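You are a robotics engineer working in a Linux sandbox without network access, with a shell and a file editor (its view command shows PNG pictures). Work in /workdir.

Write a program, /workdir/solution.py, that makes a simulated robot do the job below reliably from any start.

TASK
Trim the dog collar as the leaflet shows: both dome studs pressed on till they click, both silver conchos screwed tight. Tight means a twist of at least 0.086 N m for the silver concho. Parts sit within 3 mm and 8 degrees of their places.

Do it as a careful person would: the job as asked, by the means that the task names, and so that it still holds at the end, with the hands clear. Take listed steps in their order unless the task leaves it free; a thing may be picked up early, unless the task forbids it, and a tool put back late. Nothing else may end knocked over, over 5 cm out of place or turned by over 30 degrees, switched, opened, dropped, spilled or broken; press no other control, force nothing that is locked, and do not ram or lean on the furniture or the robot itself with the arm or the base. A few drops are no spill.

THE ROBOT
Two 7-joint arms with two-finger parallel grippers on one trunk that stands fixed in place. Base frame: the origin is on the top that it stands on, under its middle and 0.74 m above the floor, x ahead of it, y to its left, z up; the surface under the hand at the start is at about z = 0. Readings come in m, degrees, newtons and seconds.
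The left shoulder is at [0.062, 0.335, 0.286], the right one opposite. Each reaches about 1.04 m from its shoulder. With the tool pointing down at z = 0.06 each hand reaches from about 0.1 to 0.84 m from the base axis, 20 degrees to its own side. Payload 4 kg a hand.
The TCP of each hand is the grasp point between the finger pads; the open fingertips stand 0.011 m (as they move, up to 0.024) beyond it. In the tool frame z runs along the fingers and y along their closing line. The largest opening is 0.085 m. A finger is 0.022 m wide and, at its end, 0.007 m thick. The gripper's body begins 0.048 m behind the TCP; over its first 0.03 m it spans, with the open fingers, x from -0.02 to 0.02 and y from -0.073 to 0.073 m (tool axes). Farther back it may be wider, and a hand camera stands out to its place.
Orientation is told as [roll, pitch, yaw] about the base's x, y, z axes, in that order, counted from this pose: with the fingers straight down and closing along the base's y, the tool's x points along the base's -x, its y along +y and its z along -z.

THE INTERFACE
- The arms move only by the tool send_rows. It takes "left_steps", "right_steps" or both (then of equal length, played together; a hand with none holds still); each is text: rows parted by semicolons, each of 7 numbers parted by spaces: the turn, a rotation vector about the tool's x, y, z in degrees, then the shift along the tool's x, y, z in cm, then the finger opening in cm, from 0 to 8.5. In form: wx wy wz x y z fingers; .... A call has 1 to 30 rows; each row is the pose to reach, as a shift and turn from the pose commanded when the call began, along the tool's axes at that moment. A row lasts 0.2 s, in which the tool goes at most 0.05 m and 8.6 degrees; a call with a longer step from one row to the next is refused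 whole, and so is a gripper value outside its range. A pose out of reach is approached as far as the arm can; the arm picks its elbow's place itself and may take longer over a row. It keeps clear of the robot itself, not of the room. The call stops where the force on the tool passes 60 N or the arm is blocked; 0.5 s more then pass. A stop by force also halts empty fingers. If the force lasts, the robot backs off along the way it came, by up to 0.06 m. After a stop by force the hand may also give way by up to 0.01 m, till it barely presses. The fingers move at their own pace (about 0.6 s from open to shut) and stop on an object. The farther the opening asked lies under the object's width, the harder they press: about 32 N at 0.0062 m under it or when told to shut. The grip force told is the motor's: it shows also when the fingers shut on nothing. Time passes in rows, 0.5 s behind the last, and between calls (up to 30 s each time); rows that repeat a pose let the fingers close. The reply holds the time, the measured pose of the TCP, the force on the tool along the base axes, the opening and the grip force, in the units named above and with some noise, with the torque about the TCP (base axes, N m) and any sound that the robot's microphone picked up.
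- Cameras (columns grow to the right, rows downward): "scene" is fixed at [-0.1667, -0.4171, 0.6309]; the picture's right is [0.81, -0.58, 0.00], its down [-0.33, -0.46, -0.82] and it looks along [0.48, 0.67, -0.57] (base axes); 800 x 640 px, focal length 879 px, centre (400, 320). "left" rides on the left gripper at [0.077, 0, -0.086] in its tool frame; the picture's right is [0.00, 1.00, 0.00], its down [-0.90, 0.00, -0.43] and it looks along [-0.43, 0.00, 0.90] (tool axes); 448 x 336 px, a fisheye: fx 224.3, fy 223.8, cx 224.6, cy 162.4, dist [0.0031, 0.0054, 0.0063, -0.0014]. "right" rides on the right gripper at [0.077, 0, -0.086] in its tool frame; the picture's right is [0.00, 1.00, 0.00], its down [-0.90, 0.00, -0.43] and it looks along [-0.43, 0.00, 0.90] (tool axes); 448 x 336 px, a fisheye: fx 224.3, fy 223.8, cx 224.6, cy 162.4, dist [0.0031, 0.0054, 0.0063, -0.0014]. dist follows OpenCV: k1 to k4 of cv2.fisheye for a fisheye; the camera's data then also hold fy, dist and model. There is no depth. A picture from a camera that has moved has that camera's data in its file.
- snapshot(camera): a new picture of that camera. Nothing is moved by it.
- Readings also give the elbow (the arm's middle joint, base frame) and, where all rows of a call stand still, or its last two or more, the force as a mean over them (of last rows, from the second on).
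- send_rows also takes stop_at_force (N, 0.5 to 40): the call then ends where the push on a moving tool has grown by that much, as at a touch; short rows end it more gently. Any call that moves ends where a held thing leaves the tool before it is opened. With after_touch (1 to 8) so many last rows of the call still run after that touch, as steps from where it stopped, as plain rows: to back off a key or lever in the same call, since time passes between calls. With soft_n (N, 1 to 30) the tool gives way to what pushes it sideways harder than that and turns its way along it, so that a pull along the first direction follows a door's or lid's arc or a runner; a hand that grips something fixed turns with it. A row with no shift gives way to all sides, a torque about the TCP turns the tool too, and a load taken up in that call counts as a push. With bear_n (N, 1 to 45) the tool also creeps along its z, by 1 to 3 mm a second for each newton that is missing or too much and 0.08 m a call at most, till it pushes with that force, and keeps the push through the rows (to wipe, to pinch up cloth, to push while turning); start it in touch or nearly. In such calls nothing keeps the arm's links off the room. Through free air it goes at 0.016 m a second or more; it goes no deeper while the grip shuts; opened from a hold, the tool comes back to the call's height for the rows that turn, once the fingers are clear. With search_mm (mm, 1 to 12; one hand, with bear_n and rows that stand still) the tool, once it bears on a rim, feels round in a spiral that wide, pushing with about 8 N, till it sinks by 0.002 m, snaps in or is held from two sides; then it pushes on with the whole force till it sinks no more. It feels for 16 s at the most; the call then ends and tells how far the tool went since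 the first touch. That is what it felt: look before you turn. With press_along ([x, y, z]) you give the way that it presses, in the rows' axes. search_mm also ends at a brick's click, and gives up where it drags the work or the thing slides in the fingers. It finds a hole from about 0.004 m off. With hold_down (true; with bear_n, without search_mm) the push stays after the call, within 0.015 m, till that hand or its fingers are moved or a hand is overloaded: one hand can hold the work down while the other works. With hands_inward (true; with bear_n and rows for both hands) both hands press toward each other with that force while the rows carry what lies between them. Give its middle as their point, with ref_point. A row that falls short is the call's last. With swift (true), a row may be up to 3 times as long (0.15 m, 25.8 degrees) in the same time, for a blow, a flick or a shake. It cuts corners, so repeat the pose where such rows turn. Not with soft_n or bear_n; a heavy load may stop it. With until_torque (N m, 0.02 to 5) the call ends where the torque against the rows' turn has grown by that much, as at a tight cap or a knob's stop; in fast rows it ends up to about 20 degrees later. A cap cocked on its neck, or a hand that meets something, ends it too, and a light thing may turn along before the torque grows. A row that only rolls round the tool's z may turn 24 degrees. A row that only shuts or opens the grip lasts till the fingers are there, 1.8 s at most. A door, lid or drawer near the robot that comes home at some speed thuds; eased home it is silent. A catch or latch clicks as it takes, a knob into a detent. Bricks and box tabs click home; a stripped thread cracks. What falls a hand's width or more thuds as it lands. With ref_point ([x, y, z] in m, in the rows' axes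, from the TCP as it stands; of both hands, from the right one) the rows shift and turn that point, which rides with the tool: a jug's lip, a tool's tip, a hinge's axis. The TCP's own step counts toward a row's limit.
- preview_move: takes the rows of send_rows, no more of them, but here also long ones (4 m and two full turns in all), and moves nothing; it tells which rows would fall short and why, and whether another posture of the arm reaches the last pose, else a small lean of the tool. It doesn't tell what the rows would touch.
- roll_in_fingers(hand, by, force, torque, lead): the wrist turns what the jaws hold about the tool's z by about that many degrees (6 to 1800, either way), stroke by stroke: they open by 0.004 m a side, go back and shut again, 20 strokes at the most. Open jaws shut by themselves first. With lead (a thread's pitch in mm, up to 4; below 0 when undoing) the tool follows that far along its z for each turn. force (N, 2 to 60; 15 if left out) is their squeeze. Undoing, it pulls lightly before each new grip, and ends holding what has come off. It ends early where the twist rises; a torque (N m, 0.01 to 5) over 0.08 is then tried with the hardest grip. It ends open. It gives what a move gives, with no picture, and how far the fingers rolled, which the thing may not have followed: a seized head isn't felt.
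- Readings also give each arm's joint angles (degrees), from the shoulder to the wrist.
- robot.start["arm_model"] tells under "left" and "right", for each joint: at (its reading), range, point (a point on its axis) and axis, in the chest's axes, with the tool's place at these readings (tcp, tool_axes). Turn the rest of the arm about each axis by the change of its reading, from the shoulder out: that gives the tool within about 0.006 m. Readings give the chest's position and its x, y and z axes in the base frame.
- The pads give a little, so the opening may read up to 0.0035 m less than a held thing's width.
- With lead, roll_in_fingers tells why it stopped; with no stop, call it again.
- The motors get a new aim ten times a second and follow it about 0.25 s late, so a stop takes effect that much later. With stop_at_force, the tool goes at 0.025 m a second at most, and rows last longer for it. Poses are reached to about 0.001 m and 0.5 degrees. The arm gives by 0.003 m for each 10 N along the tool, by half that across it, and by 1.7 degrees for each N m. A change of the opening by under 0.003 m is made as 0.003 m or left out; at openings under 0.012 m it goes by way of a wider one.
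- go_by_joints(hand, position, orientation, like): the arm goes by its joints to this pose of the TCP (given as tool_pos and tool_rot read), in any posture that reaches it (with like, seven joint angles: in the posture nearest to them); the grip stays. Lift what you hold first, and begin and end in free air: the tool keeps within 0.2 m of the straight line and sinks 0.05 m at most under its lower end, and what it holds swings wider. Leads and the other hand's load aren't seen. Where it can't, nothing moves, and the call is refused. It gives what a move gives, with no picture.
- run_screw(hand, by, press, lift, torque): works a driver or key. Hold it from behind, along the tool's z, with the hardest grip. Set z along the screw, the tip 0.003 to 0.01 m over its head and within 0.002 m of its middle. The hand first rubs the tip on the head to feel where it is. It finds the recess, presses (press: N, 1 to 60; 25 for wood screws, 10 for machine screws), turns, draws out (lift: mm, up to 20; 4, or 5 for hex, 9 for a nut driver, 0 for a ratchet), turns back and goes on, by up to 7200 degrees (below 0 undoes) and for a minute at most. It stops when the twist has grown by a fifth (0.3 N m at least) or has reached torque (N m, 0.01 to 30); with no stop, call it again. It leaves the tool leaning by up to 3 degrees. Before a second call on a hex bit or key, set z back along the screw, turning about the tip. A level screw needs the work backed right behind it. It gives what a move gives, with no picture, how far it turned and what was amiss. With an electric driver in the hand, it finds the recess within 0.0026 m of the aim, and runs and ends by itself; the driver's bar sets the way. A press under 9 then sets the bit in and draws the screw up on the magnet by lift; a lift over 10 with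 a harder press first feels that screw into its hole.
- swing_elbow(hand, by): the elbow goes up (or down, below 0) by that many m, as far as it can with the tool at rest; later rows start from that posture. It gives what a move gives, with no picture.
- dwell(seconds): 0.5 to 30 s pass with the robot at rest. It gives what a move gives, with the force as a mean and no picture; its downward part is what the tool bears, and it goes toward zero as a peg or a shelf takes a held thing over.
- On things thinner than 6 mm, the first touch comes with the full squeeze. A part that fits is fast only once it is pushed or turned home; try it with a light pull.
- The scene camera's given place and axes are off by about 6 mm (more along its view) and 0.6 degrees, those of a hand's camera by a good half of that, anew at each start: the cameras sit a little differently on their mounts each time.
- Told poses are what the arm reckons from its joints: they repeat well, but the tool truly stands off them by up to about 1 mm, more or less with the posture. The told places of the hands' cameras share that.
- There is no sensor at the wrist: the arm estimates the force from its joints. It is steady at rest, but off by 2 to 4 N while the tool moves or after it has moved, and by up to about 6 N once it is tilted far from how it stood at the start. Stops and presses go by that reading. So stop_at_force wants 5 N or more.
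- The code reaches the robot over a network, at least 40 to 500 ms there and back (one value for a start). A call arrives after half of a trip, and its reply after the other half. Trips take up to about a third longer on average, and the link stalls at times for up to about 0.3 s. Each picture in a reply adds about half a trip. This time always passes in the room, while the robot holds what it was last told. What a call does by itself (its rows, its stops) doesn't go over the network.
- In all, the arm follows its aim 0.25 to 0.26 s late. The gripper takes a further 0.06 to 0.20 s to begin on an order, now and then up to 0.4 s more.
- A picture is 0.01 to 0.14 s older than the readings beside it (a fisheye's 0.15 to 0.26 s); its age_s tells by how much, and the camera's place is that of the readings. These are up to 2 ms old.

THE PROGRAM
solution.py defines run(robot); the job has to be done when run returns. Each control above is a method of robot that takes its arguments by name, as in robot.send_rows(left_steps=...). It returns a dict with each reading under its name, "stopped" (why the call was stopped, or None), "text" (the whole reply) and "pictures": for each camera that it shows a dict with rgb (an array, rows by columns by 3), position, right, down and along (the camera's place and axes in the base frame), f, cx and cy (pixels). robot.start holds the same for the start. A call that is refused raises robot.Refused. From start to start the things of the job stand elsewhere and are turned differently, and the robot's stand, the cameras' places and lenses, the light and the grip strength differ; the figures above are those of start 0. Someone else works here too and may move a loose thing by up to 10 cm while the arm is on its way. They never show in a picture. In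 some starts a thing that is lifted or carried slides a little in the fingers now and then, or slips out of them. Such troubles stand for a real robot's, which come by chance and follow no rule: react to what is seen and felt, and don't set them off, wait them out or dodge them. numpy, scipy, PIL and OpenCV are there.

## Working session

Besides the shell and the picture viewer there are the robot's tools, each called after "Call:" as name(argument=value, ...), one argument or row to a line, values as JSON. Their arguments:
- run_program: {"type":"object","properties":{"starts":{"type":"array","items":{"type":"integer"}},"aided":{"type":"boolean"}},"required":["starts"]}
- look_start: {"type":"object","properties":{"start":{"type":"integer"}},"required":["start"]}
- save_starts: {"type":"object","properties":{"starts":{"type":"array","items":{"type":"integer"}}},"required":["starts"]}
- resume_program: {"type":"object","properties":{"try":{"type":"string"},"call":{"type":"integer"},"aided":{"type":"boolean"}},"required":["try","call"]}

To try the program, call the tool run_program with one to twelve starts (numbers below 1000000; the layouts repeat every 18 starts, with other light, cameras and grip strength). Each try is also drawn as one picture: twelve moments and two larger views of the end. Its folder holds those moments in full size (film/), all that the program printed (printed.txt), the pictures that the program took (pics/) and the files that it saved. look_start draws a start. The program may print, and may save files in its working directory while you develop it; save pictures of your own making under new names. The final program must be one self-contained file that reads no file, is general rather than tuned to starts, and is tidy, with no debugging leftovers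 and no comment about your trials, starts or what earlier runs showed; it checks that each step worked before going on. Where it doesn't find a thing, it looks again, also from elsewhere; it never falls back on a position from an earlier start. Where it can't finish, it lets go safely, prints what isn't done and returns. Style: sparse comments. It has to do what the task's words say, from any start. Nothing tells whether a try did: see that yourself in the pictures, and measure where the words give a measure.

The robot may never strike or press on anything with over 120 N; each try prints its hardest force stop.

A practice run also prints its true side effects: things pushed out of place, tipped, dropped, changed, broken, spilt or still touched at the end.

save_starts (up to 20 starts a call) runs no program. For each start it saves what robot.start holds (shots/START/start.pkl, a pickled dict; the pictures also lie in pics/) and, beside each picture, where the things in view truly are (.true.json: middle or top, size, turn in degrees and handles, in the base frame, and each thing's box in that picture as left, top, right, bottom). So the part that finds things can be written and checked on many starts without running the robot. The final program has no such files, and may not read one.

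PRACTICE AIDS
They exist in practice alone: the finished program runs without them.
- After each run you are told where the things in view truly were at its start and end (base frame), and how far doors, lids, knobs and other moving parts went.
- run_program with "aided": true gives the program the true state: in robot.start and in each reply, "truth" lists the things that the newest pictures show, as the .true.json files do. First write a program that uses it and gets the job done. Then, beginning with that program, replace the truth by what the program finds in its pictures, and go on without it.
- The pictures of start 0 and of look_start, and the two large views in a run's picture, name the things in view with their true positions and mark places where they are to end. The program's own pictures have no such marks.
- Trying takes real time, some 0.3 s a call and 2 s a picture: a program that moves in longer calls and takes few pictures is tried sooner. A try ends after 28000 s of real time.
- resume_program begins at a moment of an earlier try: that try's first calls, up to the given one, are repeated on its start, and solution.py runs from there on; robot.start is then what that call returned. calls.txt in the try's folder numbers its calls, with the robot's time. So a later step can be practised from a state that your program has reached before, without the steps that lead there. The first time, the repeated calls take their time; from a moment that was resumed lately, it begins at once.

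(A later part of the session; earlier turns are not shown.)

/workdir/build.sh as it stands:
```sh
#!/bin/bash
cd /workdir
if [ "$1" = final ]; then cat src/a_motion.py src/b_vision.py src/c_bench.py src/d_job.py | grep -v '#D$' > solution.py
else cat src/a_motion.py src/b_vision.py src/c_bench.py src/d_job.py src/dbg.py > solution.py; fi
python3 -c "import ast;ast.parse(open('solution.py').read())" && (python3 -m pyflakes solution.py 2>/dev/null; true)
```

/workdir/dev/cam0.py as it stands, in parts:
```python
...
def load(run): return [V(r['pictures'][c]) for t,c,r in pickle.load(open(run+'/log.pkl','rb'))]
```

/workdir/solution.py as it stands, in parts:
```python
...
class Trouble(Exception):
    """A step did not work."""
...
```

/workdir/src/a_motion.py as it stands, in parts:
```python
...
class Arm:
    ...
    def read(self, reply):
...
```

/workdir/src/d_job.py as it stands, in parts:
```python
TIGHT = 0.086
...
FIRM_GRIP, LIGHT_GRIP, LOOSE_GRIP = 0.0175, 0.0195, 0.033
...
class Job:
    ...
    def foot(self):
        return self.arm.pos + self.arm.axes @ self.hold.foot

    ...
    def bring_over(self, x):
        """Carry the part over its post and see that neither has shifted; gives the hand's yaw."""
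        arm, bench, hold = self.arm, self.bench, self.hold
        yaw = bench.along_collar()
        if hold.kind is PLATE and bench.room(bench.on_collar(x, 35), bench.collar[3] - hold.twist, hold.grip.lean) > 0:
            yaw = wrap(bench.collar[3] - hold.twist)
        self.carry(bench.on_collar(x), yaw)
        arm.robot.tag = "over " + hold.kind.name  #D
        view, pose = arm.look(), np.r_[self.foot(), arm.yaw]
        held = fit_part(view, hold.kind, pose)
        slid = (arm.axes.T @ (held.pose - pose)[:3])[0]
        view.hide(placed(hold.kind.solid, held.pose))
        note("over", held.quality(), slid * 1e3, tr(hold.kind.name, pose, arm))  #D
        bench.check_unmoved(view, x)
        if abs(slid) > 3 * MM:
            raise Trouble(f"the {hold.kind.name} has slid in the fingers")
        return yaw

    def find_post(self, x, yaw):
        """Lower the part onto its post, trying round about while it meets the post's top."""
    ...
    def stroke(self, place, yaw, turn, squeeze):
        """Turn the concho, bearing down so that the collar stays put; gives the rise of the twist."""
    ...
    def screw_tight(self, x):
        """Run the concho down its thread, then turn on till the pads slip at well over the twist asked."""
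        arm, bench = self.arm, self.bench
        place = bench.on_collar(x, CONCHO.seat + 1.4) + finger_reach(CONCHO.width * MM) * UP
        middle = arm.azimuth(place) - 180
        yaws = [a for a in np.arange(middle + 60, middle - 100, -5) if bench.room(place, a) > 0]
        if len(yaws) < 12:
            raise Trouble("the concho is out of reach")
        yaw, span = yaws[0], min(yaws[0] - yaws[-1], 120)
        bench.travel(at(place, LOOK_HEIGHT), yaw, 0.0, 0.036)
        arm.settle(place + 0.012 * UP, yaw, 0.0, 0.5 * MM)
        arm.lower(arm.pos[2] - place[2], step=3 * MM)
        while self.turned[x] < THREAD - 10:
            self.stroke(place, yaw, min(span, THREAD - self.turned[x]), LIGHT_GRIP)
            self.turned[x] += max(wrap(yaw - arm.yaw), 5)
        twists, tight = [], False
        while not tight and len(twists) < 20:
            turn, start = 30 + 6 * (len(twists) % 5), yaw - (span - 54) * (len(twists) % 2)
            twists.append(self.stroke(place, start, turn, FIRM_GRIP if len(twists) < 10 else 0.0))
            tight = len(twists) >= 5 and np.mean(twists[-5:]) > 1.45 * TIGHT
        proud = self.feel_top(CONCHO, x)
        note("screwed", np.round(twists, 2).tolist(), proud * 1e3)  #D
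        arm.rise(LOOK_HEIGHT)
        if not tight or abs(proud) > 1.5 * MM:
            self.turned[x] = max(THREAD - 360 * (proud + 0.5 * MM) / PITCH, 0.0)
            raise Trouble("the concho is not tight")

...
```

```bash
cd /workdir && sed -n '/#301/,$p' runs/039_start207/notes.txt | grep -v stroke | cut -c1-200 | head -90
```

```text
#301 v39 t557 screwed [0.12, 0.16, 0.02, 0.35, 0.19] -0.56
#302 v39 t560 FITTED concho 76.00 TRUE[0.04 0.36 8] y144 tilt0
#304 v40 t561 part concho 0.0432 [0.56] [217.1 104.4 8.5 -112.3] [4.4 -3.88 0 0]
#304 v40 t561 aim -76.00 0.93 {'strap': 0.99, ('rosette', -76.0): 1.0} [-0.83 1.41 0 -0.06]
#306 v41 t564 part concho 0.83 [0.98] [378.8 208.4 17.0 -91.6] [-0.67 0.3 0 0]
#309 v42 t567 hover -91.64 0.0000 22.50 0.0001 False 0.86 [0.31 -1.23]
#315 v42 t576 grip [0.1 -0.23 25.3] 0.0228 33.00 [0.23 -0.09 0.23]
#319 v43 t581 over 0.76 0.46 TRUE[-1.88 -0.27 0.21] y67 tilt1
#319 v43 t581 unmoved 0.89 [0.1 -0.04 0.04 -0.02]
#324 v43 t590 probe concho [0.15 -0.04] depth -0.10 [-0.2 -2.3 6.8] ['heard: snap']
#329 v44 t599 part concho 0.84 [0.9] [209.4 110.3 8.5 -112.4] [-2.51 0.67 0 0]
#329 v44 t599 aim -76.00 0.88 {'strap': 0.98, ('rosette', -76.0): 0.73} [0.71 0.19 0 -1.1]
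#329 v44 t599 TROUBLE the concho is not on its place
#336 v46 t611 survey 0.36 [184.0 38.0 0 -113.5] 0.75 [372.0 80.0 0 -91.5]
#352 v54 t639 ends [0.92, 0.53]
#352 v54 t639 mount [-1.86 2.46 -4.54] [-0.27 0.13 -0.09] 0.21 [182.8 38.2 0 -113.6] [374.9 80.6 0 -91.7] [0.6 0.56 0.26 0.16]
#352 v54 t639 shows plate 0.42
#352 v54 t639 shows rosette 0.0703
#352 v54 t639 shows rosette 0.20
#352 v54 t639 place -0.19 plate [0.0, 0.0, 0.0, 0.0]
#352 v54 t639 place -0.13 plate [0.0, 0.0, 0.0, 0.0]
#352 v54 t639 place -0.0745 stud [0.0, 0.0, 0.0, 0.0]
#352 v54 t639 place 0.0025 stud [0.0, 0.0, 0.0, 0.0]
#352 v54 t639 place 0.0795 concho [0.0, 0.0, 0.0, 0.0]
#352 v54 t639 place 0.14 stud [0.0, 0.0, 0.0, 0.0]
#352 v54 t639 place 0.20 plate [0.0, 0.0, 0.0, -0.0]
#352 v54 t639 seek concho 0.91 [210.0 105.1 12.0 -90.0]
#354 v55 t646 part concho 0.85 [0.95] [209.3 110.3 8.5 -113.6] [-3.83 2.37 0 0]
#354 v55 t646 aim -76.00 0.87 {'strap': 0.98, ('rosette', -76.0): 0.71} [1.01 1.34 0 0.13]
#362 v59 t659 lies [(0.481, 0, 0), (0.436, 180, 0), (0.489, 23, 165), (0.488, 23, 173), (0.478, 23, 195)]
#362 v59 t659 study concho 4 0.0642 0.49 [208.2 109.7 11.6 -90.0] 23 165 TRUE[0.75 -0.68 8] y67 tilt18
#366 v60 t672 hover -15.00 0.0000 22.50 23.00 False 1.00 [-0.71 0.26]
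#374 v60 t685 grip [1.16 -0.09 21.8] 0.0228 32.70 [0.07 0.11 -0.45]
#381 v61 t696 set down [157.0 135.8 0] -65.00 23.00 [157.2 135.4 8.6] 0.0014 0.0014
#386 v62 t705 part concho 0.0346 [0.57] [217.3 104.8 8.5 -113.4] [3.26 -4.53 0 0]
#386 v62 t705 aim -76.00 0.95 {'strap': 1.01, ('rosette', -76.0): 1.0} [0.32 -0.18 0 -0.04]
#394 v66 t719 lies [(0.347, 0, 0), (0.263, 180, 0), (0.302, 23, 293), (0.302, 23, 330), (0.307, 23, 180)]
#394 v66 t719 study concho 4 0.24 0.35 [157.6 133.7 -0.05 -140.0] 0 0 TRUE[1.45 -1.75 0] y12 tilt0
#397 v67 t732 part concho 0.54 [0.78] [158.3 135.5 0 -140.0] [0.71 1.74 0 0]
#400 v68 t736 hover -91.71 0.0000 22.50 0.0001 False 0.90 [0.11 0.56]
#409 v68 t750 grip [0.09 -0.09 25.0] 0.0219 32.60 [0.14 0.01 0.83]
#413 v69 t755 over 0.95 -2.67 TRUE[-4.08 0.07 1] y-9 tilt0
#413 v69 t755 unmoved 0.86 [-0.28 0.12 0.03 0.01]
#418 v69 t765 probe concho [-0.14 -0.3] depth -0.70 [0.3 -2.8 11.2] ['heard: snap']
#423 v70 t773 part concho 0.97 [0.98] [211.3 105.9 8.5 -113.5] [-3.08 -3.22 0 0]
#423 v70 t773 aim -76.00 0.90 {'strap': 1.0, ('rosette', -76.0): 0.84} [-0.15 -0.37 0 -0.02]
#423 v70 t773 TROUBLE the concho is not on its place
#430 v72 t785 survey 0.35 [184.0 40.0 0 -113.5] 0.75 [372.0 80.0 0 -92.0]
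#446 v80 t814 ends [0.92, 0.55]
#446 v80 t814 mount [-1.86 2.46 -4.54] [-0.27 0.13 -0.09] 0.23 [182.8 38.1 0 -113.6] [374.8 80.6 0 -91.7] [0.94 0.69 0.34 0.16]
#446 v80 t814 shows plate 0.41
#446 v80 t814 shows rosette 0.0688
#446 v80 t814 shows rosette 0.16
#446 v80 t814 place -0.19 plate [0.0, 0.0, 0.0, 0.0]
#446 v80 t814 place -0.13 plate [0.0, 0.0, 0.0, 0.0]
#446 v80 t814 place -0.0745 plate [0.0, 0.0, 0.0, 0.0]
#446 v80 t814 place 0.0025 plate [0.0, 0.0, 0.0, 0.0]
#446 v80 t814 place 0.0795 concho [0.0, 0.0, 0.0, 0.0]
#446 v80 t814 place 0.14 plate [0.0, 0.0, 0.0, 0.0]
#446 v80 t814 place 0.20 plate [0.0, 0.0, 0.0, 0.0]
#446 v80 t814 seek concho 0.87 [213.0 105.1 12.0 -90.0]
#448 v81 t820 part concho 0.96 [0.95] [211.3 105.7 8.5 -113.6] [-1.89 -2.1 0 0]
#448 v81 t820 aim -76.00 0.92 {'strap': 1.01, ('rosette', -76.0): 0.85} [1.14 0.65 0 0.14]
#456 v85 t834 lies [(0.476, 0, 0), (0.431, 180, 0), (0.489, 23, 203), (0.485, 23, 195), (0.484, 23, 225)]
#456 v85 t834 study concho 4 0.21 0.49 [209.6 105.4 11.5 -90.0] 23 203 TRUE[1.4 -0.42 7] y-12 tilt20
#460 v86 t845 hover 23.00 0.0000 22.50 23.00 False 1.00 [-0.29 -0.45]
#466 v86 t854 grip [1.45 -0.06 22.6] 0.0228 32.80 [0.07 0.25 0.3]
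#473 v87 t867 set down [155.2 133.5 0] -65.00 23.00 [155.0 133.6 7.52] 0.0010 0.0010
#478 v88 t876 part concho 0.0396 [0.48] [216.8 103.3 8.5 -113.4] [2.58 -5.18 0 0]
#478 v88 t876 aim -76.00 0.94 {'strap': 1.0, ('rosette', -76.0): 1.0} [-0.03 0.27 0 -0.09]
#486 v92 t890 lies [(0.355, 0, 0), (0.265, 180, 0), (0.309, 23, 323), (0.315, 23, 173), (0.311, 28, 195)]
#486 v92 t890 study concho 4 0.26 0.35 [157.0 131.9 0.7 -178.0] 0 0 TRUE[0.01 -1.88 0] y-98 tilt0
#489 v93 t903 part concho 0.59 [0.88] [156.9 132.9 0 -178.0] [-0.09 1.05 0 0]
#492 v94 t906 hover -91.73 0.0000 22.50 0.0001 False 0.78 [-0.23 -1.69]
#498 v94 t915 grip [-0.42 0.31 24.9] 0.0228 32.30 [-0.4 0.47 -0.37]
#502 v95 t920 over 0.95 -2.67 TRUE[-2.89 -0.04 0.1] y-120 tilt1
#502 v95 t920 unmoved 0.85 [0 -0 0.06 0.02]
#507 v95 t929 probe concho [0.04 0.17] depth 0.0007 [0.4 -1.8 9] ['heard: snap']
#512 v96 t938 part concho 0.98 [1.0] [212.3 107.1 8.5 -113.5] [-1.95 -1.65 0 0]
#512 v96 t938 aim -76.00 0.91 {'strap': 1.01, ('rosette', -76.0): 0.87} [-0.09 0.17 0 0.05]
#512 v96 t938 TROUBLE the concho is not on its place
#519 v98 t950 survey 0.34 [184.0 40.0 0 -113.5] 0.75 [372.0 80.0 0 -92.0]
#535 v106 t979 ends [0.92, 0.59]
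#535 v106 t979 mount [-1.86 2.46 -4.54] [-0.27 0.13 -0.09] 0.24 [182.8 38.3 0 -113.6] [374.9 80.6 0 -91.7] [0.74 0.33 0.29 0.22]
#535 v106 t979 shows plate 0.37
#535 v106 t979 shows rosette 0.0724
#535 v106 t979 shows rosette 0.14
#535 v106 t979 place -0.19 plate [0.0, 0.0, 0.0, 0.0]
#535 v106 t979 place -0.13 plate [0.0, 0.0, 0.0, 0.0]
#535 v106 t979 place -0.0745 stud [0.0, 0.0, 0.0, 0.0]
```

```bash
cd /workdir && cat > dev/over.py <<'E'
import sys,glob,re,numpy as np,collections
R=collections.defaultdict(list)
for d in sorted(glob.glob('/workdir/runs/0[23]*')):
    try: L=open(d+'/notes.txt').read().split('\n')
    except: continue
    kind=None; hov=None
    for l in L:
        m=re.search(r' part (\w+)',l)
        if m: kind=m[1]
        m=re.search(r' study (\w+)',l)
        if m: kind=m[1]
        m=re.search(r'hover (\S+) (\S+) (\S+) (\S+) (\w+) (\S+) \[(\S+) (\S+)\]',l)
        if m:
            yaw=np.radians(float(m[1])); hov=-(float(m[7])*np.cos(yaw)+float(m[8])*np.sin(yaw)); hq=float(m[6]); w=float(m[3])
        m=re.search(r' over (\S+) (\S+) TRUE\[(\S+) (\S+) (\S+)\]',l)
        if m and hov is not None: R[w].append((d[-12:],l.split()[1],float(m[1]),float(m[2]),float(m[3]),hov,hq))
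for w,rows in R.items():
    a=np.array([r[2:] for r in rows]); print('width',w,len(a),'true sd',a[:,2].std().round(2),'mean',a[:,2].mean().round(2),'slid-true mean',(a[:,1]-a[:,2]).mean().round(2),'sd',(a[:,1]-a[:,2]).std().round(2),'hover-true',(a[:,3]-a[:,2]).mean().round(2),(a[:,3]-a[:,2]).std().round(2))
    for r in rows:
        if abs(r[3])>1 or abs(r[4])>1: print('    ',r[0],r[1],np.round(r[2:],2))
E
python3 dev/over.py
```

```text
width 22.0 17 true sd 0.76 mean -0.43 slid-true mean -0.26 sd 0.8 hover-true -0.21 0.78
     s/033_start9 v30 [ 0.98 -0.94 -2.04 -0.86  1.  ]
     /037_start15 v30 [ 0.87 -1.23 -0.5  -0.85  0.98]
     /037_start17 v13 [ 0.85 -1.57  0.51 -1.04  1.  ]
     039_start200 v13 [ 0.91 -1.73 -0.79 -0.82  1.  ]
     039_start201 v13 [ 0.72 -1.07 -1.69 -1.14  1.  ]
     039_start202 v13 [ 0.86 -1.18 -1.06 -0.25  1.  ]
     039_start204 v13 [ 0.77 -1.94 -0.52 -0.76  1.  ]
width 13.0 33 true sd 0.63 mean -0.26 slid-true mean -0.69 sd 0.91 hover-true 0.41 1.21
     /033_start10 v70 [ 0.96 -1.33 -0.69 -0.81  1.  ]
     /033_start10 v96 [ 0.96 -2.12  0.85 -1.52  0.96]
     /034_start11 v58 [ 1.   -3.14 -0.01 -2.93  1.  ]
     /037_start11 v18 [ 1.   -1.3  -0.89 -0.59  0.97]
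     /037_start15 v40 [ 0.92 -1.68 -0.48  0.77  1.  ]
     /037_start17 v18 [ 0.92 -1.73 -0.09  1.06  0.81]
     /037_start17 v23 [ 0.88 -1.46  0.08  1.15  0.94]
     039_start200 v18 [ 0.92 -1.16 -0.06 -0.52  1.  ]
     039_start200 v23 [ 0.92 -1.14  0.55  1.13  0.97]
     039_start201 v18 [ 0.91 -0.94 -1.13  0.99  1.  ]
     039_start201 v23 [ 1.   -0.81 -1.03 -0.26  0.91]
     039_start202 v18 [ 1.04 -1.08 -0.78 -0.26  0.97]
     039_start202 v23 [ 1.12 -1.4   0.05 -0.93  1.  ]
     039_start204 v23 [ 0.76 -1.34  0.44  1.54  0.94]
     039_start205 v18 [ 0.96 -0.51 -1.25 -0.02  0.97]
     039_start206 v18 [ 0.96 -1.03 -0.71  0.28  0.94]
     039_start207 v18 [ 0.89 -1.21 -1.4   0.67  0.93]
width 36.0 38 true sd 0.71 mean -0.51 slid-true mean 0.33 sd 0.9 hover-true 0.48 0.67
     s/033_start9 v112 [ 0.99  0.06 -2.13 -0.49  0.98]
     s/033_start9 v121 [ 1.01  0.4  -1.09 -0.11  1.  ]
     /034_start10 v134 [ 1.01  1.21  0.19 -0.06  0.99]
     /037_start11 v28 [ 0.91  0.11 -1.23  0.37  1.  ]
     /037_start15 v50 [ 0.98 -1.1  -0.64 -0.17  1.  ]
     /038_start14 v23 [ 0.96 -0.74 -1.58 -0.44  1.  ]
     s/038_start4 v13 [ 1.01  0.09 -1.51 -0.16  1.  ]
     s/038_start4 v23 [ 0.97 -0.43 -1.31 -0.32  1.  ]
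     s/038_start9 v38 [ 1.03 -0.27 -1.31 -0.01  1.  ]
     039_start200 v33 [ 0.88 -1.13 -0.3  -0.31  1.  ]
     039_start201 v28 [ 0.97  0.12 -1.15 -0.24  1.  ]
     039_start203 v28 [ 0.93 -1.67 -0.14 -0.02  1.  ]
     039_start203 v33 [ 0.88 -1.06  0.34 -0.23  1.  ]
     039_start206 v33 [ 0.94 -1.09 -0.34  0.16  1.  ]
     039_start207 v28 [ 0.99 -0.32 -1.46 -0.22  1.  ]
     039_start207 v33 [ 0.88  0.25 -1.46  0.31  1.  ]
width 22.5 38 true sd 1.06 mean -0.71 slid-true mean 0.25 sd 1.07 hover-true -0.84 1.38
     /034_start10 v211 [ 0.92 -1.7  -0.85 -1.64  0.92]
     /037_start11 v43 [ 0.81 -0.56 -1.63 -2.63  0.93]
     /037_start12 v38 [ 0.89  0.2   1.01 -1.97  0.93]
     /037_start12 v43 [ 0.87  0.05  1.12 -0.63  0.95]
     /037_start17 v38 [ 0.83 -1.14  0.06 -2.71  0.95]
     /037_start17 v43 [ 0.9  -1.5  -0.02 -1.33  0.88]
     /038_start14 v18 [ 0.93 -0.47 -1.41 -2.45  0.97]
     s/038_start4 v45 [ 0.95 -0.67 -1.43 -2.22  0.96]
     s/038_start9 v18 [ 0.88 -0.61 -1.33 -2.69  0.91]
     s/038_start9 v43 [ 0.85 -0.87 -1.26 -0.84  0.8 ]
     s/038_start9 v69 [ 1.   -0.54 -1.16 -1.03  0.84]
     039_start200 v43 [ 0.83  2.17  0.49 -1.98  0.96]
     039_start201 v38 [ 0.83 -0.86 -1.78 -3.18  0.97]
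     039_start201 v43 [ 0.93 -1.78 -1.57 -1.28  1.  ]
     039_start202 v43 [ 0.85 -1.19 -0.12 -2.73  0.97]
     039_start204 v38 [ 0.84 -0.69  1.21 -0.88  0.84]
     039_start204 v43 [ 0.91 -1.4   0.07 -2.91  0.97]
     039_start205 v43 [ 0.84  0.87 -1.52 -2.02  0.95]
     039_start206 v38 [ 0.96 -1.68 -0.72 -0.77  0.83]
     039_start206 v43 [ 0.93 -1.57 -1.14 -2.66  0.97]
     039_start207 v38 [ 0.72 -0.69 -1.56 -2.38  0.88]
     039_start207 v43 [ 0.76  0.46 -1.88 -1.22  0.86]
     039_start207 v69 [ 0.95 -2.67 -4.08  0.56  0.9 ]
     039_start207 v95 [ 0.95 -2.67 -2.89 -1.7   0.78]
```

```bash
cd /workdir && cat >> dev/over.py <<'E'
print()
for w,rows in R.items():
    a=np.array([r[2:] for r in rows]); s,t=a[:,1],a[:,2]
    print(w,'corr',np.corrcoef(s,t)[0,1].round(2),[ (k,np.sqrt(np.mean((t-k*s)**2)).round(2),abs(t-k*s).max().round(2)) for k in (0,.3,.5,.7,1)])
E
python3 dev/over.py | tail -5; grep -n "torque" runs/039_start206/calls.txt | tail -3 | cut -c1-300; python3 - <<'E'
import pickle
C=pickle.load(open('/workdir/runs/039_start206/calls.pkl','rb'))
for c in C:
    if c[4]['stopped']: print(c[0],c[4]['stopped'])
E
```

```text
22.0 corr 0.45 [(0, np.float64(0.87), np.float64(2.04)), (0.3, np.float64(0.72), np.float64(1.76)), (0.5, np.float64(0.68), np.float64(1.57)), (0.7, np.float64(0.71), np.float64(1.61)), (1, np.float64(0.84), np.float64(2.08))]
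13.0 corr -0.01 [(0, np.float64(0.68), np.float64(1.4)), (0.3, np.float64(0.66), np.float64(1.49)), (0.5, np.float64(0.74), np.float64(1.91)), (0.7, np.float64(0.88), np.float64(2.33)), (1, np.float64(1.15), np.float64(3.13))]
36.0 corr 0.08 [(0, np.float64(0.88), np.float64(2.13)), (0.3, np.float64(0.85), np.float64(2.15)), (0.5, np.float64(0.86), np.float64(2.16)), (0.7, np.float64(0.89), np.float64(2.17)), (1, np.float64(0.96), np.float64(2.19))]
22.5 corr 0.46 [(0, np.float64(1.28), np.float64(4.08)), (0.3, np.float64(1.12), np.float64(3.28)), (0.5, np.float64(1.06), np.float64(2.74)), (0.7, np.float64(1.04), np.float64(2.21)), (1, np.float64(1.1), np.float64(2.39))]
```

```bash
cd /workdir && cp -r src src_bak2 && python3 - <<'E'
p='src/d_job.py'; s=open(p).read()
s=s.replace('''            raise Trouble(f"the {hold.kind.name} has slid in the fingers")
        return yaw
''','''            raise Trouble(f"the {hold.kind.name} has slid in the fingers")
        hold.foot[0] += 0.4 * slid
        return yaw
''')
s=s.replace('''            twists.append(self.stroke(place, start, turn, FIRM_GRIP if len(twists) < 10 else 0.0))
            tight = len(twists) >= 5 and np.mean(twists[-5:]) > 1.45 * TIGHT
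''','''            hardest = len(twists) >= 10
            twists.append(self.stroke(place, start, turn, 0.0 if hardest else FIRM_GRIP))
            steady = len(twists) >= 5 and np.mean(twists[-5:]) > 1.45 * TIGHT
            tight = steady or (hardest and twists[-1] > 3.5 * TIGHT)
''')
open(p,'w').write(s)
E
diff src_bak2/d_job.py src/d_job.py; sed -i '/if setbacks > 6: break/d' src/d_job.py; ./build.sh; wc -l solution.py
```

```text
186a187
>         hold.foot[0] += 0.4 * slid
282,283c283,286
<             twists.append(self.stroke(place, start, turn, FIRM_GRIP if len(twists) < 10 else 0.0))
<             tight = len(twists) >= 5 and np.mean(twists[-5:]) > 1.45 * TIGHT
---
>             hardest = len(twists) >= 10
>             twists.append(self.stroke(place, start, turn, 0.0 if hardest else FIRM_GRIP))
>             steady = len(twists) >= 5 and np.mean(twists[-5:]) > 1.45 * TIGHT
>             tight = steady or (hardest and twists[-1] > 3.5 * TIGHT)
1397 solution.py
```

Call:
run_program(
  starts=[300,301,302,303,304,305,306,307,308,309,310,311],
  aided=false,
)

```text
start 300: the program ran to its end; ended at 801 s after 419 calls; force stops 0; side effects: none; picture: runs/040_start300/film.png
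truly, at the start (base frame, m): dog collar middle [0.19, 0.097, 0.006], turned -79.0 degrees; brass plate middle [0.332, 0.11, 0.018], turned -93.0 degrees; leather rosette middle [0.341, 0.305, 0.019], turned -93.0 degrees; leather rosette middle [0.325, -0.023, 0.019], turned -93.0 degrees; silver concho middle [0.338, 0.24, 0.022], turned 87.0 degrees; dome stud middle [0.336, 0.187, 0.022], turned 87.0 degrees; silver concho middle [0.322, -0.085, 0.022], turned 87.0 degrees; dome stud middle [0.328, 0.033, 0.022], turned 87.0 degrees; collar leaflet middle [0.501, -0.006, 0.133], turned -94.0 degrees; peg board middle [0.332, 0.113, 0.01], turned -93.0 degrees
truly, at the end (base frame, m): dog collar middle [0.191, 0.098, 0.006], turned -80.0 degrees; brass plate middle [0.191, 0.095, 0.006], turned -80.0 degrees; leather rosette middle [0.179, 0.17, 0.006], turned -76.0 degrees; leather rosette middle [0.204, 0.02, 0.006], turned -81.0 degrees; silver concho middle [0.179, 0.17, 0.014], turned 173.0 degrees; dome stud middle [0.187, 0.121, 0.013], turned 99.0 degrees; silver concho middle [0.204, 0.02, 0.014], turned -176.0 degrees; dome stud middle [0.196, 0.068, 0.013], turned 99.0 degrees; peg board middle [0.332, 0.113, 0.01], turned -93.0 degrees; collar leaflet middle [0.501, -0.006, 0.133], turned -94.0 degrees
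The collar is trimmed.

start 301: the program ran to its end; ended at 738 s after 424 calls; force stops 0; side effects: none; picture: runs/040_start301/film.png
truly, at the start (base frame, m): dog collar middle [0.293, 0.111, 0.006], turned 82.0 degrees; brass plate middle [0.412, 0.088, 0.018], turned -88.0 degrees; leather rosette middle [0.406, 0.283, 0.019], turned -88.0 degrees; leather rosette middle [0.416, -0.045, 0.019], turned -88.0 degrees; silver concho middle [0.408, 0.218, 0.022], turned 92.0 degrees; dome stud middle [0.41, 0.165, 0.022], turned 92.0 degrees; silver concho middle [0.418, -0.107, 0.022], turned 92.0 degrees; dome stud middle [0.415, 0.011, 0.022], turned 92.0 degrees; peg board middle [0.412, 0.09, 0.01], turned -88.0 degrees; collar leaflet middle [0.584, 0.08, 0.133], turned -91.0 degrees; leather ring middle [0.33, -0.24, 0.006], turned -90.0 degrees; leather ring middle [0.26, -0.24, 0.006], turned -90.0 degrees; maul head middle [0.42, -0.295, 0.031], turned -90.0 degrees; leather ring middle [0.33, -0.31, 0.006], turned -90.0 degrees; leather ring middle [0.26, -0.31, 0.006], turned -90.0 degrees
truly, at the end (base frame, m): dog collar middle [0.293, 0.111, 0.006], turned 82.0 degrees; brass plate middle [0.317, 0.11, 0.004], turned 66.0 degrees; leather rosette middle [0.406, 0.283, 0.019], turned -88.0 degrees; leather rosette middle [0.416, -0.045, 0.019], turned -88.0 degrees; silver concho middle [0.408, 0.218, 0.022], turned 92.0 degrees; dome stud middle [0.41, 0.165, 0.022], turned 92.0 degrees; silver concho middle [0.418, -0.107, 0.022], turned 92.0 degrees; dome stud middle [0.415, 0.011, 0.022], turned 92.0 degrees; peg board middle [0.412, 0.09, 0.01], turned -88.0 degrees; collar leaflet middle [0.584, 0.08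, 0.133], turned -91.0 degrees; leather ring middle [0.26, -0.24, 0.006], turned -90.0 degrees; leather ring middle [0.33, -0.24, 0.006], turned -90.0 degrees; maul head middle [0.42, -0.295, 0.031], turned -90.0 degrees; leather ring middle [0.26, -0.31, 0.006], turned -90.0 degrees; leather ring middle [0.33, -0.31, 0.006], turned -90.0 degrees
Looking again: the right arm fell short (stopped in row 11 (right hand): the held thing left the tool; the commanded pose is now the measured one)
Looking again: the plate cannot be gripped where it lies
Looking again: the plate cannot be gripped where it lies
Looking again: the plate cannot be gripped where it lies
Looking again: the plate cannot be gripped where it lies
Looking again: the plate cannot be gripped where it lies
Looking again: the plate cannot be gripped where it lies
Looking again: the plate cannot be gripped where it lies
Looking again: the plate cannot be gripped where it lies
Looking again: the plate cannot be gripped where it lies
Looking again: the plate cannot be gripped where it lies
Looking again: the plate cannot be gripped where it lies
Not done: plate, stud, stud, rosette, rosette, concho, concho

start 302: the program ran to its end; ended at 850 s after 436 calls; force stops 0; side effects: none; picture: runs/040_start302/film.png
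truly, at the start (base frame, m): dog collar middle [0.291, 0.026, 0.006], turned -82.0 degrees; brass plate middle [0.409, 0.089, 0.018], turned -87.0 degrees; leather rosette middle [0.398, 0.283, 0.019], turned -87.0 degrees; leather rosette middle [0.416, -0.044, 0.019], turned -87.0 degrees; silver concho middle [0.402, 0.219, 0.022], turned 93.0 degrees; dome stud middle [0.405, 0.166, 0.022], turned 93.0 degrees; silver concho middle [0.42, -0.106, 0.022], turned 93.0 degrees; dome stud middle [0.413, 0.012, 0.022], turned 93.0 degrees; collar leaflet middle [0.582, 0.145, 0.133], turned -95.0 degrees; leather ring middle [0.33, -0.24, 0.006], turned -90.0 degrees; maul head middle [0.42, -0.295, 0.031], turned -90.0 degrees; peg board middle [0.409, 0.091, 0.01], turned -87.0 degrees; leather ring middle [0.26, -0.24, 0.006], turned -90.0 degrees; leather ring middle [0.33, -0.31, 0.006], turned -90.0 degrees; leather ring middle [0.26, -0.31, 0.006], turned -90.0 degrees
truly, at the end (base frame, m): dog collar middle [0.29, 0.029, 0.006], turned -83.0 degrees; brass plate middle [0.291, 0.025, 0.006], turned -83.0 degrees; leather rosette middle [0.281, 0.1, 0.006], turned -82.0 degrees; leather rosette middle [0.301, -0.051, 0.006], turned -82.0 degrees; silver concho middle [0.281, 0.101, 0.014], turned 177.0 degrees; dome stud middle [0.287, 0.052, 0.013], turned 97.0 degrees; silver concho middle [0.301, -0.05, 0.014], turned 166.0 degrees; dome stud middle [0.294, -0.002, 0.013], turned 98.0 degrees; peg board middle [0.409, 0.091, 0.01], turned -87.0 degrees; collar leaflet middle [0.582, 0.145, 0.133], turned -95.0 degrees; leather ring middle [0.26, -0.24, 0.006], turned -90.0 degrees; leather ring middle [0.33, -0.24, 0.006], turned -90.0 degrees
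The collar is trimmed.

start 303: the program ran to its end; ended at 877 s after 489 calls; force stops 0; side effects: none; picture: runs/040_start303/film.png
truly, at the start (base frame, m): dog collar middle [0.264, 0.201, 0.006], turned 92.0 degrees; brass plate middle [0.371, 0.099, 0.018], turned -97.0 degrees; leather rosette middle [0.394, 0.293, 0.019], turned -97.0 degrees; leather rosette middle [0.355, -0.033, 0.019], turned -97.0 degrees; silver concho middle [0.386, 0.228, 0.022], turned 83.0 degrees; dome stud middle [0.38, 0.176, 0.022], turned 83.0 degrees; silver concho middle [0.348, -0.095, 0.022], turned 83.0 degrees; dome stud middle [0.362, 0.023, 0.022], turned 83.0 degrees; peg board middle [0.371, 0.102, 0.01], turned -97.0 degrees; collar leaflet middle [0.587, 0.189, 0.133], turned -95.0 degrees; leather ring middle [0.33, -0.24, 0.006], turned -90.0 degrees; leather ring middle [0.26, -0.24, 0.006], turned -90.0 degrees; maul head middle [0.42, -0.295, 0.031], turned -90.0 degrees; leather ring middle [0.33, -0.31, 0.006], turned -90.0 degrees
truly, at the end (base frame, m): dog collar middle [0.268, 0.206, 0.006], turned 87.0 degrees; brass plate middle [0.268, 0.21, 0.006], turned 87.0 degrees; leather rosette middle [0.272, 0.285, 0.006], turned -90.0 degrees; leather rosette middle [0.265, 0.133, 0.006], turned -88.0 degrees; silver concho middle [0.271, 0.285, 0.014], turned 164.0 degrees; dome stud middle [0.269, 0.236, 0.013], turned 87.0 degrees; silver concho middle [0.264, 0.134, 0.014], turned 165.0 degrees; dome stud middle [0.267, 0.183, 0.013], turned 85.0 degrees; peg board middle [0.371, 0.102, 0.01], turned -97.0 degrees; collar leaflet middle [0.587, 0.189, 0.133], turned -95.0 degrees; leather ring middle [0.26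, -0.24, 0.006], turned -90.0 degrees; leather ring middle [0.33, -0.24, 0.006], turned -90.0 degrees
Looking again: the right arm fell short (stopped in row 13 (right hand): the held thing left the tool; the commanded pose is now the measured one)
The collar is trimmed.

start 304: the program ran to its end; ended at 951 s after 462 calls; force stops 0; side effects: none; picture: runs/040_start304/film.png
truly, at the start (base frame, m): dog collar middle [0.206, 0.396, 0.006], turned -82.0 degrees; brass plate middle [0.352, 0.265, 0.018], turned -87.0 degrees; leather rosette middle [0.34, 0.46, 0.019], turned -87.0 degrees; leather rosette middle [0.359, 0.132, 0.019], turned -87.0 degrees; silver concho middle [0.344, 0.395, 0.022], turned 93.0 degrees; dome stud middle [0.347, 0.342, 0.022], turned 93.0 degrees; silver concho middle [0.363, 0.071, 0.022], turned 93.0 degrees; dome stud middle [0.356, 0.188, 0.022], turned 93.0 degrees; collar leaflet middle [0.521, 0.203, 0.133], turned -88.0 degrees; maul head middle [0.32, -0.095, 0.031], turned -90.0 degrees; leather ring middle [0.23, -0.04, 0.006], turned -90.0 degrees; peg board middle [0.351, 0.268, 0.01], turned -87.0 degrees; leather ring middle [0.23, -0.11, 0.006], turned -90.0 degrees; leather ring middle [0.16, -0.04, 0.006], turned -90.0 degrees; maul leaflet middle [0.519, -0.25, 0.133], turned -90.0 degrees; leather ring middle [0.16, -0.11, 0.006], turned -90.0 degrees
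truly, at the end (base frame, m): dog collar middle [0.228, 0.271, 0.006], turned -87.0 degrees; brass plate middle [0.229, 0.268, 0.006], turned -86.0 degrees; leather rosette middle [0.224, 0.344, 0.006], turned -72.0 degrees; leather rosette middle [0.233, 0.192, 0.006], turned -86.0 degrees; silver concho middle [0.224, 0.344, 0.014], turned 172.0 degrees; dome stud middle [0.227, 0.295, 0.013], turned 92.0 degrees; silver concho middle [0.233, 0.192, 0.014], turned 170.0 degrees; dome stud middle [0.23, 0.241, 0.013], turned 93.0 degrees; peg board middle [0.351, 0.268, 0.01], turned -87.0 degrees; collar leaflet middle [0.521, 0.203, 0.133], turned -88.0 degrees; leather ring middle [0.23, -0.04, 0.006], turned -90.0 degrees; leather ring middle [0.16, -0.04, 0.006], turned -90.0 degrees
Looking again: the collar is not as it was
The collar is trimmed.

start 305: the program ran to its end; ended at 1081 s after 511 calls; force stops 0; side effects: none; picture: runs/040_start305/film.png
truly, at the start (base frame, m): dog collar middle [0.247, 0.101, 0.006], turned -106.0 degrees; brass plate middle [0.383, 0.031, 0.018], turned -92.0 degrees; leather rosette middle [0.39, 0.226, 0.019], turned -92.0 degrees; leather rosette middle [0.378, -0.102, 0.019], turned -92.0 degrees; silver concho middle [0.387, 0.161, 0.022], turned 88.0 degrees; dome stud middle [0.386, 0.108, 0.022], turned 88.0 degrees; silver concho middle [0.376, -0.164, 0.022], turned 88.0 degrees; dome stud middle [0.38, -0.046, 0.022], turned 88.0 degrees; collar leaflet middle [0.578, 0.029, 0.133], turned -86.0 degrees; peg board middle [0.383, 0.034, 0.01], turned -92.0 degrees; leather ring middle [0.33, -0.24, 0.006], turned -90.0 degrees; leather ring middle [0.26, -0.24, 0.006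], turned -90.0 degrees; maul head middle [0.42, -0.295, 0.031], turned -90.0 degrees; leather ring middle [0.33, -0.31, 0.006], turned -90.0 degrees
truly, at the end (base frame, m): dog collar middle [0.248, 0.105, 0.006], turned -106.0 degrees; brass plate middle [0.246, 0.101, 0.006], turned -106.0 degrees; leather rosette middle [0.268, 0.174, 0.006], turned -106.0 degrees; leather rosette middle [0.226, 0.028, 0.006], turned -106.0 degrees; silver concho middle [0.268, 0.175, 0.014], turned 154.0 degrees; dome stud middle [0.254, 0.127, 0.013], turned 74.0 degrees; silver concho middle [0.226, 0.028, 0.014], turned 155.0 degrees; dome stud middle [0.239, 0.075, 0.013], turned 60.0 degrees; peg board middle [0.383, 0.034, 0.01], turned -92.0 degrees; collar leaflet middle [0.578, 0.029, 0.133], turned -86.0 degrees
Looking again: the right arm fell short (stopped in row 4 (right hand): the held thing left the tool; the commanded pose is now the measured one)
Looking again: the right arm fell short (stopped in row 8 (right hand): the held thing left the tool; the commanded pose is now the measured one)
The collar is trimmed.

start 306: the program ran to its end; ended at 862 s after 449 calls; force stops 0; side effects: none; picture: runs/040_start306/film.png
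truly, at the start (base frame, m): dog collar middle [0.193, 0.177, 0.006], turned 99.0 degrees; brass plate middle [0.385, 0.069, 0.018], turned -91.0 degrees; leather rosette middle [0.388, 0.264, 0.019], turned -91.0 degrees; leather rosette middle [0.383, -0.064, 0.019], turned -91.0 degrees; silver concho middle [0.387, 0.199, 0.022], turned 89.0 degrees; dome stud middle [0.386, 0.146, 0.022], turned 89.0 degrees; silver concho middle [0.382, -0.126, 0.022], turned 89.0 degrees; dome stud middle [0.383, -0.008, 0.022], turned 89.0 degrees; collar leaflet middle [0.571, 0.16, 0.133], turned -90.0 degrees; peg board middle [0.385, 0.071, 0.01], turned -91.0 degrees; leather ring middle [0.33, -0.24, 0.006], turned -90.0 degrees; maul head middle [0.42, -0.295, 0.031], turned -90.0 degrees; leather ring middle [0.26, -0.24, 0.006], turned -90.0 degrees; leather ring middle [0.33, -0.31, 0.006], turned -90.0 degrees; leather ring middle [0.26, -0.31, 0.006], turned -90.0 degrees
truly, at the end (base frame, m): dog collar middle [0.213, 0.179, 0.006], turned 98.0 degrees; brass plate middle [0.213, 0.183, 0.006], turned 98.0 degrees; leather rosette middle [0.202, 0.258, 0.006], turned -81.0 degrees; leather rosette middle [0.224, 0.107, 0.006], turned -80.0 degrees; silver concho middle [0.201, 0.258, 0.014], turned 179.0 degrees; dome stud middle [0.208, 0.209, 0.013], turned 99.0 degrees; silver concho middle [0.224, 0.107, 0.014], turned 178.0 degrees; dome stud middle [0.216, 0.156, 0.013], turned 99.0 degrees; peg board middle [0.384, 0.071, 0.01], turned -91.0 degrees; collar leaflet middle [0.571, 0.16, 0.133], turned -90.0 degrees; leather ring middle [0.26, -0.24, 0.006], turned -90.0 degrees; leather ring middle [0.33, -0.24, 0.006], turned -90.0 degrees
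Looking again: the plate is not on its peg
The collar is trimmed.

start 307: the program ran to its end; ended at 114 s after 76 calls; force stops 0; side effects: none; picture: runs/040_start307/film.png
truly, at the start (base frame, m): dog collar middle [0.18, 0.339, 0.006], turned 90.0 degrees; brass plate middle [0.257, 0.29, 0.018], turned -90.0 degrees; leather rosette middle [0.257, 0.485, 0.019], turned -90.0 degrees; leather rosette middle [0.256, 0.157, 0.019], turned -90.0 degrees; silver concho middle [0.257, 0.42, 0.022], turned 90.0 degrees; dome stud middle [0.257, 0.367, 0.022], turned 90.0 degrees; silver concho middle [0.256, 0.095, 0.022], turned 90.0 degrees; dome stud middle [0.256, 0.213, 0.022], turned 90.0 degrees; collar leaflet middle [0.421, 0.263, 0.133], turned -84.0 degrees; maul head middle [0.27, -0.095, 0.031], turned -90.0 degrees; peg board middle [0.257, 0.293, 0.01], turned -90.0 degrees; maul leaflet middle [0.469, -0.25, 0.133], turned -90.0 degrees; leather ring middle [0.18, -0.04, 0.006], turned -90.0 degrees; leather ring middle [0.18, -0.11, 0.006], turned -90.0 degrees; leather ring middle [0.11, -0.04, 0.006], turned -90.0 degrees
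truly, at the end (base frame, m): dog collar middle [0.18, 0.339, 0.006], turned 90.0 degrees; brass plate middle [0.257, 0.29, 0.018], turned -90.0 degrees; leather rosette middle [0.257, 0.485, 0.019], turned -90.0 degrees; leather rosette middle [0.256, 0.157, 0.019], turned -90.0 degrees; silver concho middle [0.257, 0.42, 0.022], turned 90.0 degrees; dome stud middle [0.257, 0.367, 0.022], turned 90.0 degrees; silver concho middle [0.256, 0.095, 0.022], turned 90.0 degrees; dome stud middle [0.256, 0.213, 0.022], turned 90.0 degrees; collar leaflet middle [0.421, 0.263, 0.133], turned -84.0 degrees; peg board middle [0.257, 0.293, 0.01], turned -90.0 degrees; leather ring middle [0.18, -0.04, 0.006], turned -90.0 degrees; maul head middle [0.27, -0.095, 0.031], turned -90.0 degrees; leather ring middle [0.11, -0.04, 0.006], turned -90.0 degrees; leather ring middle [0.18, -0.11, 0.006], turned -90.0 degrees; leather ring middle [0.11, -0.11, 0.006], turned -90.0 degrees
Looking again: there is no bare spot on the bench
Looking again: there is no bare spot on the bench
Looking again: there is no bare spot on the bench
Looking again: there is no bare spot on the bench
Looking again: there is no bare spot on the bench
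Looking again: there is no bare spot on the bench
Looking again: there is no bare spot on the bench
Looking again: there is no bare spot on the bench
Looking again: there is no bare spot on the bench
Looking again: there is no bare spot on the bench
Looking again: there is no bare spot on the bench
Looking again: there is no bare spot on the bench
Not done: plate, stud, stud, rosette, rosette, concho, concho

start 308: the program ran to its end; ended at 776 s after 423 calls; force stops 0; side effects: none; picture: runs/040_start308/film.png
truly, at the start (base frame, m): dog collar middle [0.191, 0.2, 0.006], turned 92.0 degrees; brass plate middle [0.305, 0.078, 0.018], turned -90.0 degrees; leather rosette middle [0.305, 0.273, 0.019], turned -90.0 degrees; leather rosette middle [0.305, -0.055, 0.019], turned -90.0 degrees; silver concho middle [0.305, 0.208, 0.022], turned 90.0 degrees; dome stud middle [0.305, 0.155, 0.022], turned 90.0 degrees; silver concho middle [0.305, -0.117, 0.022], turned 90.0 degrees; dome stud middle [0.305, 0.001, 0.022], turned 90.0 degrees; collar leaflet middle [0.462, 0.093, 0.133], turned -92.0 degrees; peg board middle [0.305, 0.08, 0.01], turned -90.0 degrees; leather ring middle [0.23, -0.24, 0.006], turned -90.0 degrees; maul head middle [0.32, -0.295, 0.031], turned -90.0 degrees
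truly, at the end (base frame, m): dog collar middle [0.19, 0.205, 0.006], turned 90.0 degrees; brass plate middle [0.191, 0.208, 0.006], turned 90.0 degrees; leather rosette middle [0.191, 0.284, 0.006], turned -90.0 degrees; leather rosette middle [0.191, 0.132, 0.006], turned -91.0 degrees; silver concho middle [0.19, 0.284, 0.014], turned 173.0 degrees; dome stud middle [0.19, 0.235, 0.013], turned 89.0 degrees; silver concho middle [0.19, 0.132, 0.014], turned 168.0 degrees; dome stud middle [0.19, 0.181, 0.013], turned 91.0 degrees; peg board middle [0.305, 0.08, 0.01], turned -90.0 degrees; collar leaflet middle [0.462, 0.093, 0.133], turned -92.0 degrees; leather ring middle [0.16, -0.24, 0.006], turned -90.0 degrees; leather ring middle [0.23, -0.24, 0.006], turned -90.0 degrees
The collar is trimmed.

start 309: the program ran to its end; ended at 857 s after 460 calls; force stops 0; side effects: none; picture: runs/040_start309/film.png
truly, at the start (base frame, m): dog collar middle [0.229, 0.06, 0.006], turned -83.0 degrees; brass plate middle [0.406, 0.16, 0.018], turned -84.0 degrees; leather rosette middle [0.385, 0.353, 0.019], turned -84.0 degrees; leather rosette middle [0.421, 0.027, 0.019], turned -84.0 degrees; silver concho middle [0.392, 0.289, 0.022], turned 96.0 degrees; dome stud middle [0.398, 0.236, 0.022], turned 96.0 degrees; silver concho middle [0.428, -0.034, 0.022], turned 96.0 degrees; dome stud middle [0.415, 0.083, 0.022], turned 96.0 degrees; collar leaflet middle [0.602, 0.078, 0.133], turned -91.0 degrees; peg board middle [0.406, 0.162, 0.01], turned -84.0 degrees; leather ring middle [0.33, -0.24, 0.006], turned -90.0 degrees; leather ring middle [0.26, -0.24, 0.006], turned -90.0 degrees; maul head middle [0.42, -0.295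, 0.031], turned -90.0 degrees; leather ring middle [0.33, -0.31, 0.006], turned -90.0 degrees; leather ring middle [0.26, -0.31, 0.006], turned -90.0 degrees
truly, at the end (base frame, m): dog collar middle [0.224, 0.065, 0.006], turned -83.0 degrees; brass plate middle [0.225, 0.062, 0.006], turned -83.0 degrees; leather rosette middle [0.216, 0.137, 0.006], turned -68.0 degrees; leather rosette middle [0.234, -0.013, 0.006], turned -85.0 degrees; silver concho middle [0.215, 0.137, 0.014], turned 98.0 degrees; dome stud middle [0.221, 0.089, 0.013], turned 97.0 degrees; silver concho middle [0.234, -0.014, 0.014], turned 178.0 degrees; dome stud middle [0.228, 0.035, 0.013], turned 97.0 degrees; peg board middle [0.406, 0.162, 0.01], turned -84.0 degrees; collar leaflet middle [0.602, 0.078, 0.133], turned -91.0 degrees; leather ring middle [0.26, -0.24, 0.006], turned -90.0 degrees; leather ring middle [0.33, -0.24, 0.006], turned -90.0 degrees
Looking again: the right arm fell short (stopped in row 8 (right hand): the held thing left the tool; the commanded pose is now the measured one)
The collar is trimmed.

start 310: the program ran to its end; ended at 960 s after 453 calls; force stops 0; side effects: none; picture: runs/040_start310/film.png
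truly, at the start (base frame, m): dog collar middle [0.221, 0.136, 0.006], turned 104.0 degrees; brass plate middle [0.405, 0.047, 0.018], turned -87.0 degrees; leather rosette middle [0.393, 0.242, 0.019], turned -87.0 degrees; leather rosette middle [0.413, -0.085, 0.019], turned -87.0 degrees; silver concho middle [0.397, 0.177, 0.022], turned 93.0 degrees; dome stud middle [0.4, 0.124, 0.022], turned 93.0 degrees; silver concho middle [0.417, -0.147, 0.022], turned 93.0 degrees; dome stud middle [0.41, -0.029, 0.022], turned 93.0 degrees; peg board middle [0.405, 0.05, 0.01], turned -87.0 degrees; collar leaflet middle [0.602, 0.026, 0.133], turned -98.0 degrees; leather ring middle [0.33, -0.24, 0.006], turned -90.0 degrees; maul head middle [0.42, -0.295, 0.031], turned -90.0 degrees; leather ring middle [0.26, -0.24, 0.006], turned -90.0 degrees; leather ring middle [0.33, -0.31, 0.006], turned -90.0 degrees; leather ring middle [0.26, -0.31, 0.006], turned -90.0 degrees
truly, at the end (base frame, m): dog collar middle [0.219, 0.139, 0.006], turned 104.0 degrees; brass plate middle [0.218, 0.142, 0.006], turned 104.0 degrees; leather rosette middle [0.199, 0.216, 0.006], turned -76.0 degrees; leather rosette middle [0.236, 0.068, 0.006], turned -75.0 degrees; silver concho middle [0.2, 0.216, 0.014], turned -169.0 degrees; dome stud middle [0.211, 0.168, 0.013], turned 92.0 degrees; silver concho middle [0.236, 0.069, 0.014], turned -170.0 degrees; dome stud middle [0.224, 0.116, 0.013], turned 104.0 degrees; peg board middle [0.405, 0.05, 0.01], turned -87.0 degrees; leather ring middle [0.26, -0.24, 0.006], turned -90.0 degrees; leather ring middle [0.33, -0.24, 0.006], turned -90.0 degrees; collar leaflet middle [0.602, 0.026, 0.133], turned -98.0 degrees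; leather ring middle [0.33, -0.31, 0.006], turned -90.0 degrees; maul head middle [0.42, -0.295, 0.031], turned -90.0 degrees
The collar is trimmed.

start 311: the program ran to its end; ended at 875 s after 431 calls; force stops 0; side effects: none; picture: runs/040_start311/film.png
truly, at the start (base frame, m): dog collar middle [0.255, 0.13, 0.006], turned -96.0 degrees; brass plate middle [0.371, 0.086, 0.018], turned -90.0 degrees; leather rosette middle [0.372, 0.281, 0.019], turned -90.0 degrees; leather rosette middle [0.371, -0.047, 0.019], turned -90.0 degrees; silver concho middle [0.372, 0.216, 0.022], turned 90.0 degrees; dome stud middle [0.371, 0.163, 0.022], turned 90.0 degrees; silver concho middle [0.371, -0.109, 0.022], turned 90.0 degrees; dome stud middle [0.371, 0.009, 0.022], turned 90.0 degrees; collar leaflet middle [0.558, 0.023, 0.133], turned -88.0 degrees; peg board middle [0.371, 0.088, 0.01], turned -90.0 degrees; leather ring middle [0.33, -0.24, 0.006], turned -90.0 degrees; leather ring middle [0.26, -0.24, 0.006], turned -90.0 degrees; maul head middle [0.42, -0.295, 0.031], turned -90.0 degrees; leather ring middle [0.33, -0.31, 0.006], turned -90.0 degrees; leather ring middle [0.26, -0.31, 0.006], turned -90.0 degrees
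truly, at the end (base frame, m): dog collar middle [0.262, 0.131, 0.006], turned -98.0 degrees; brass plate middle [0.262, 0.128, 0.006], turned -98.0 degrees; leather rosette middle [0.272, 0.203, 0.006], turned -97.0 degrees; leather rosette middle [0.251, 0.052, 0.006], turned -96.0 degrees; silver concho middle [0.272, 0.203, 0.014], turned 157.0 degrees; dome stud middle [0.265, 0.154, 0.013], turned 82.0 degrees; silver concho middle [0.251, 0.052, 0.014], turned 174.0 degrees; dome stud middle [0.258, 0.101, 0.013], turned 82.0 degrees; peg board middle [0.372, 0.088, 0.01], turned -90.0 degrees; collar leaflet middle [0.558, 0.023, 0.133], turned -88.0 degrees
The collar is trimmed.
```

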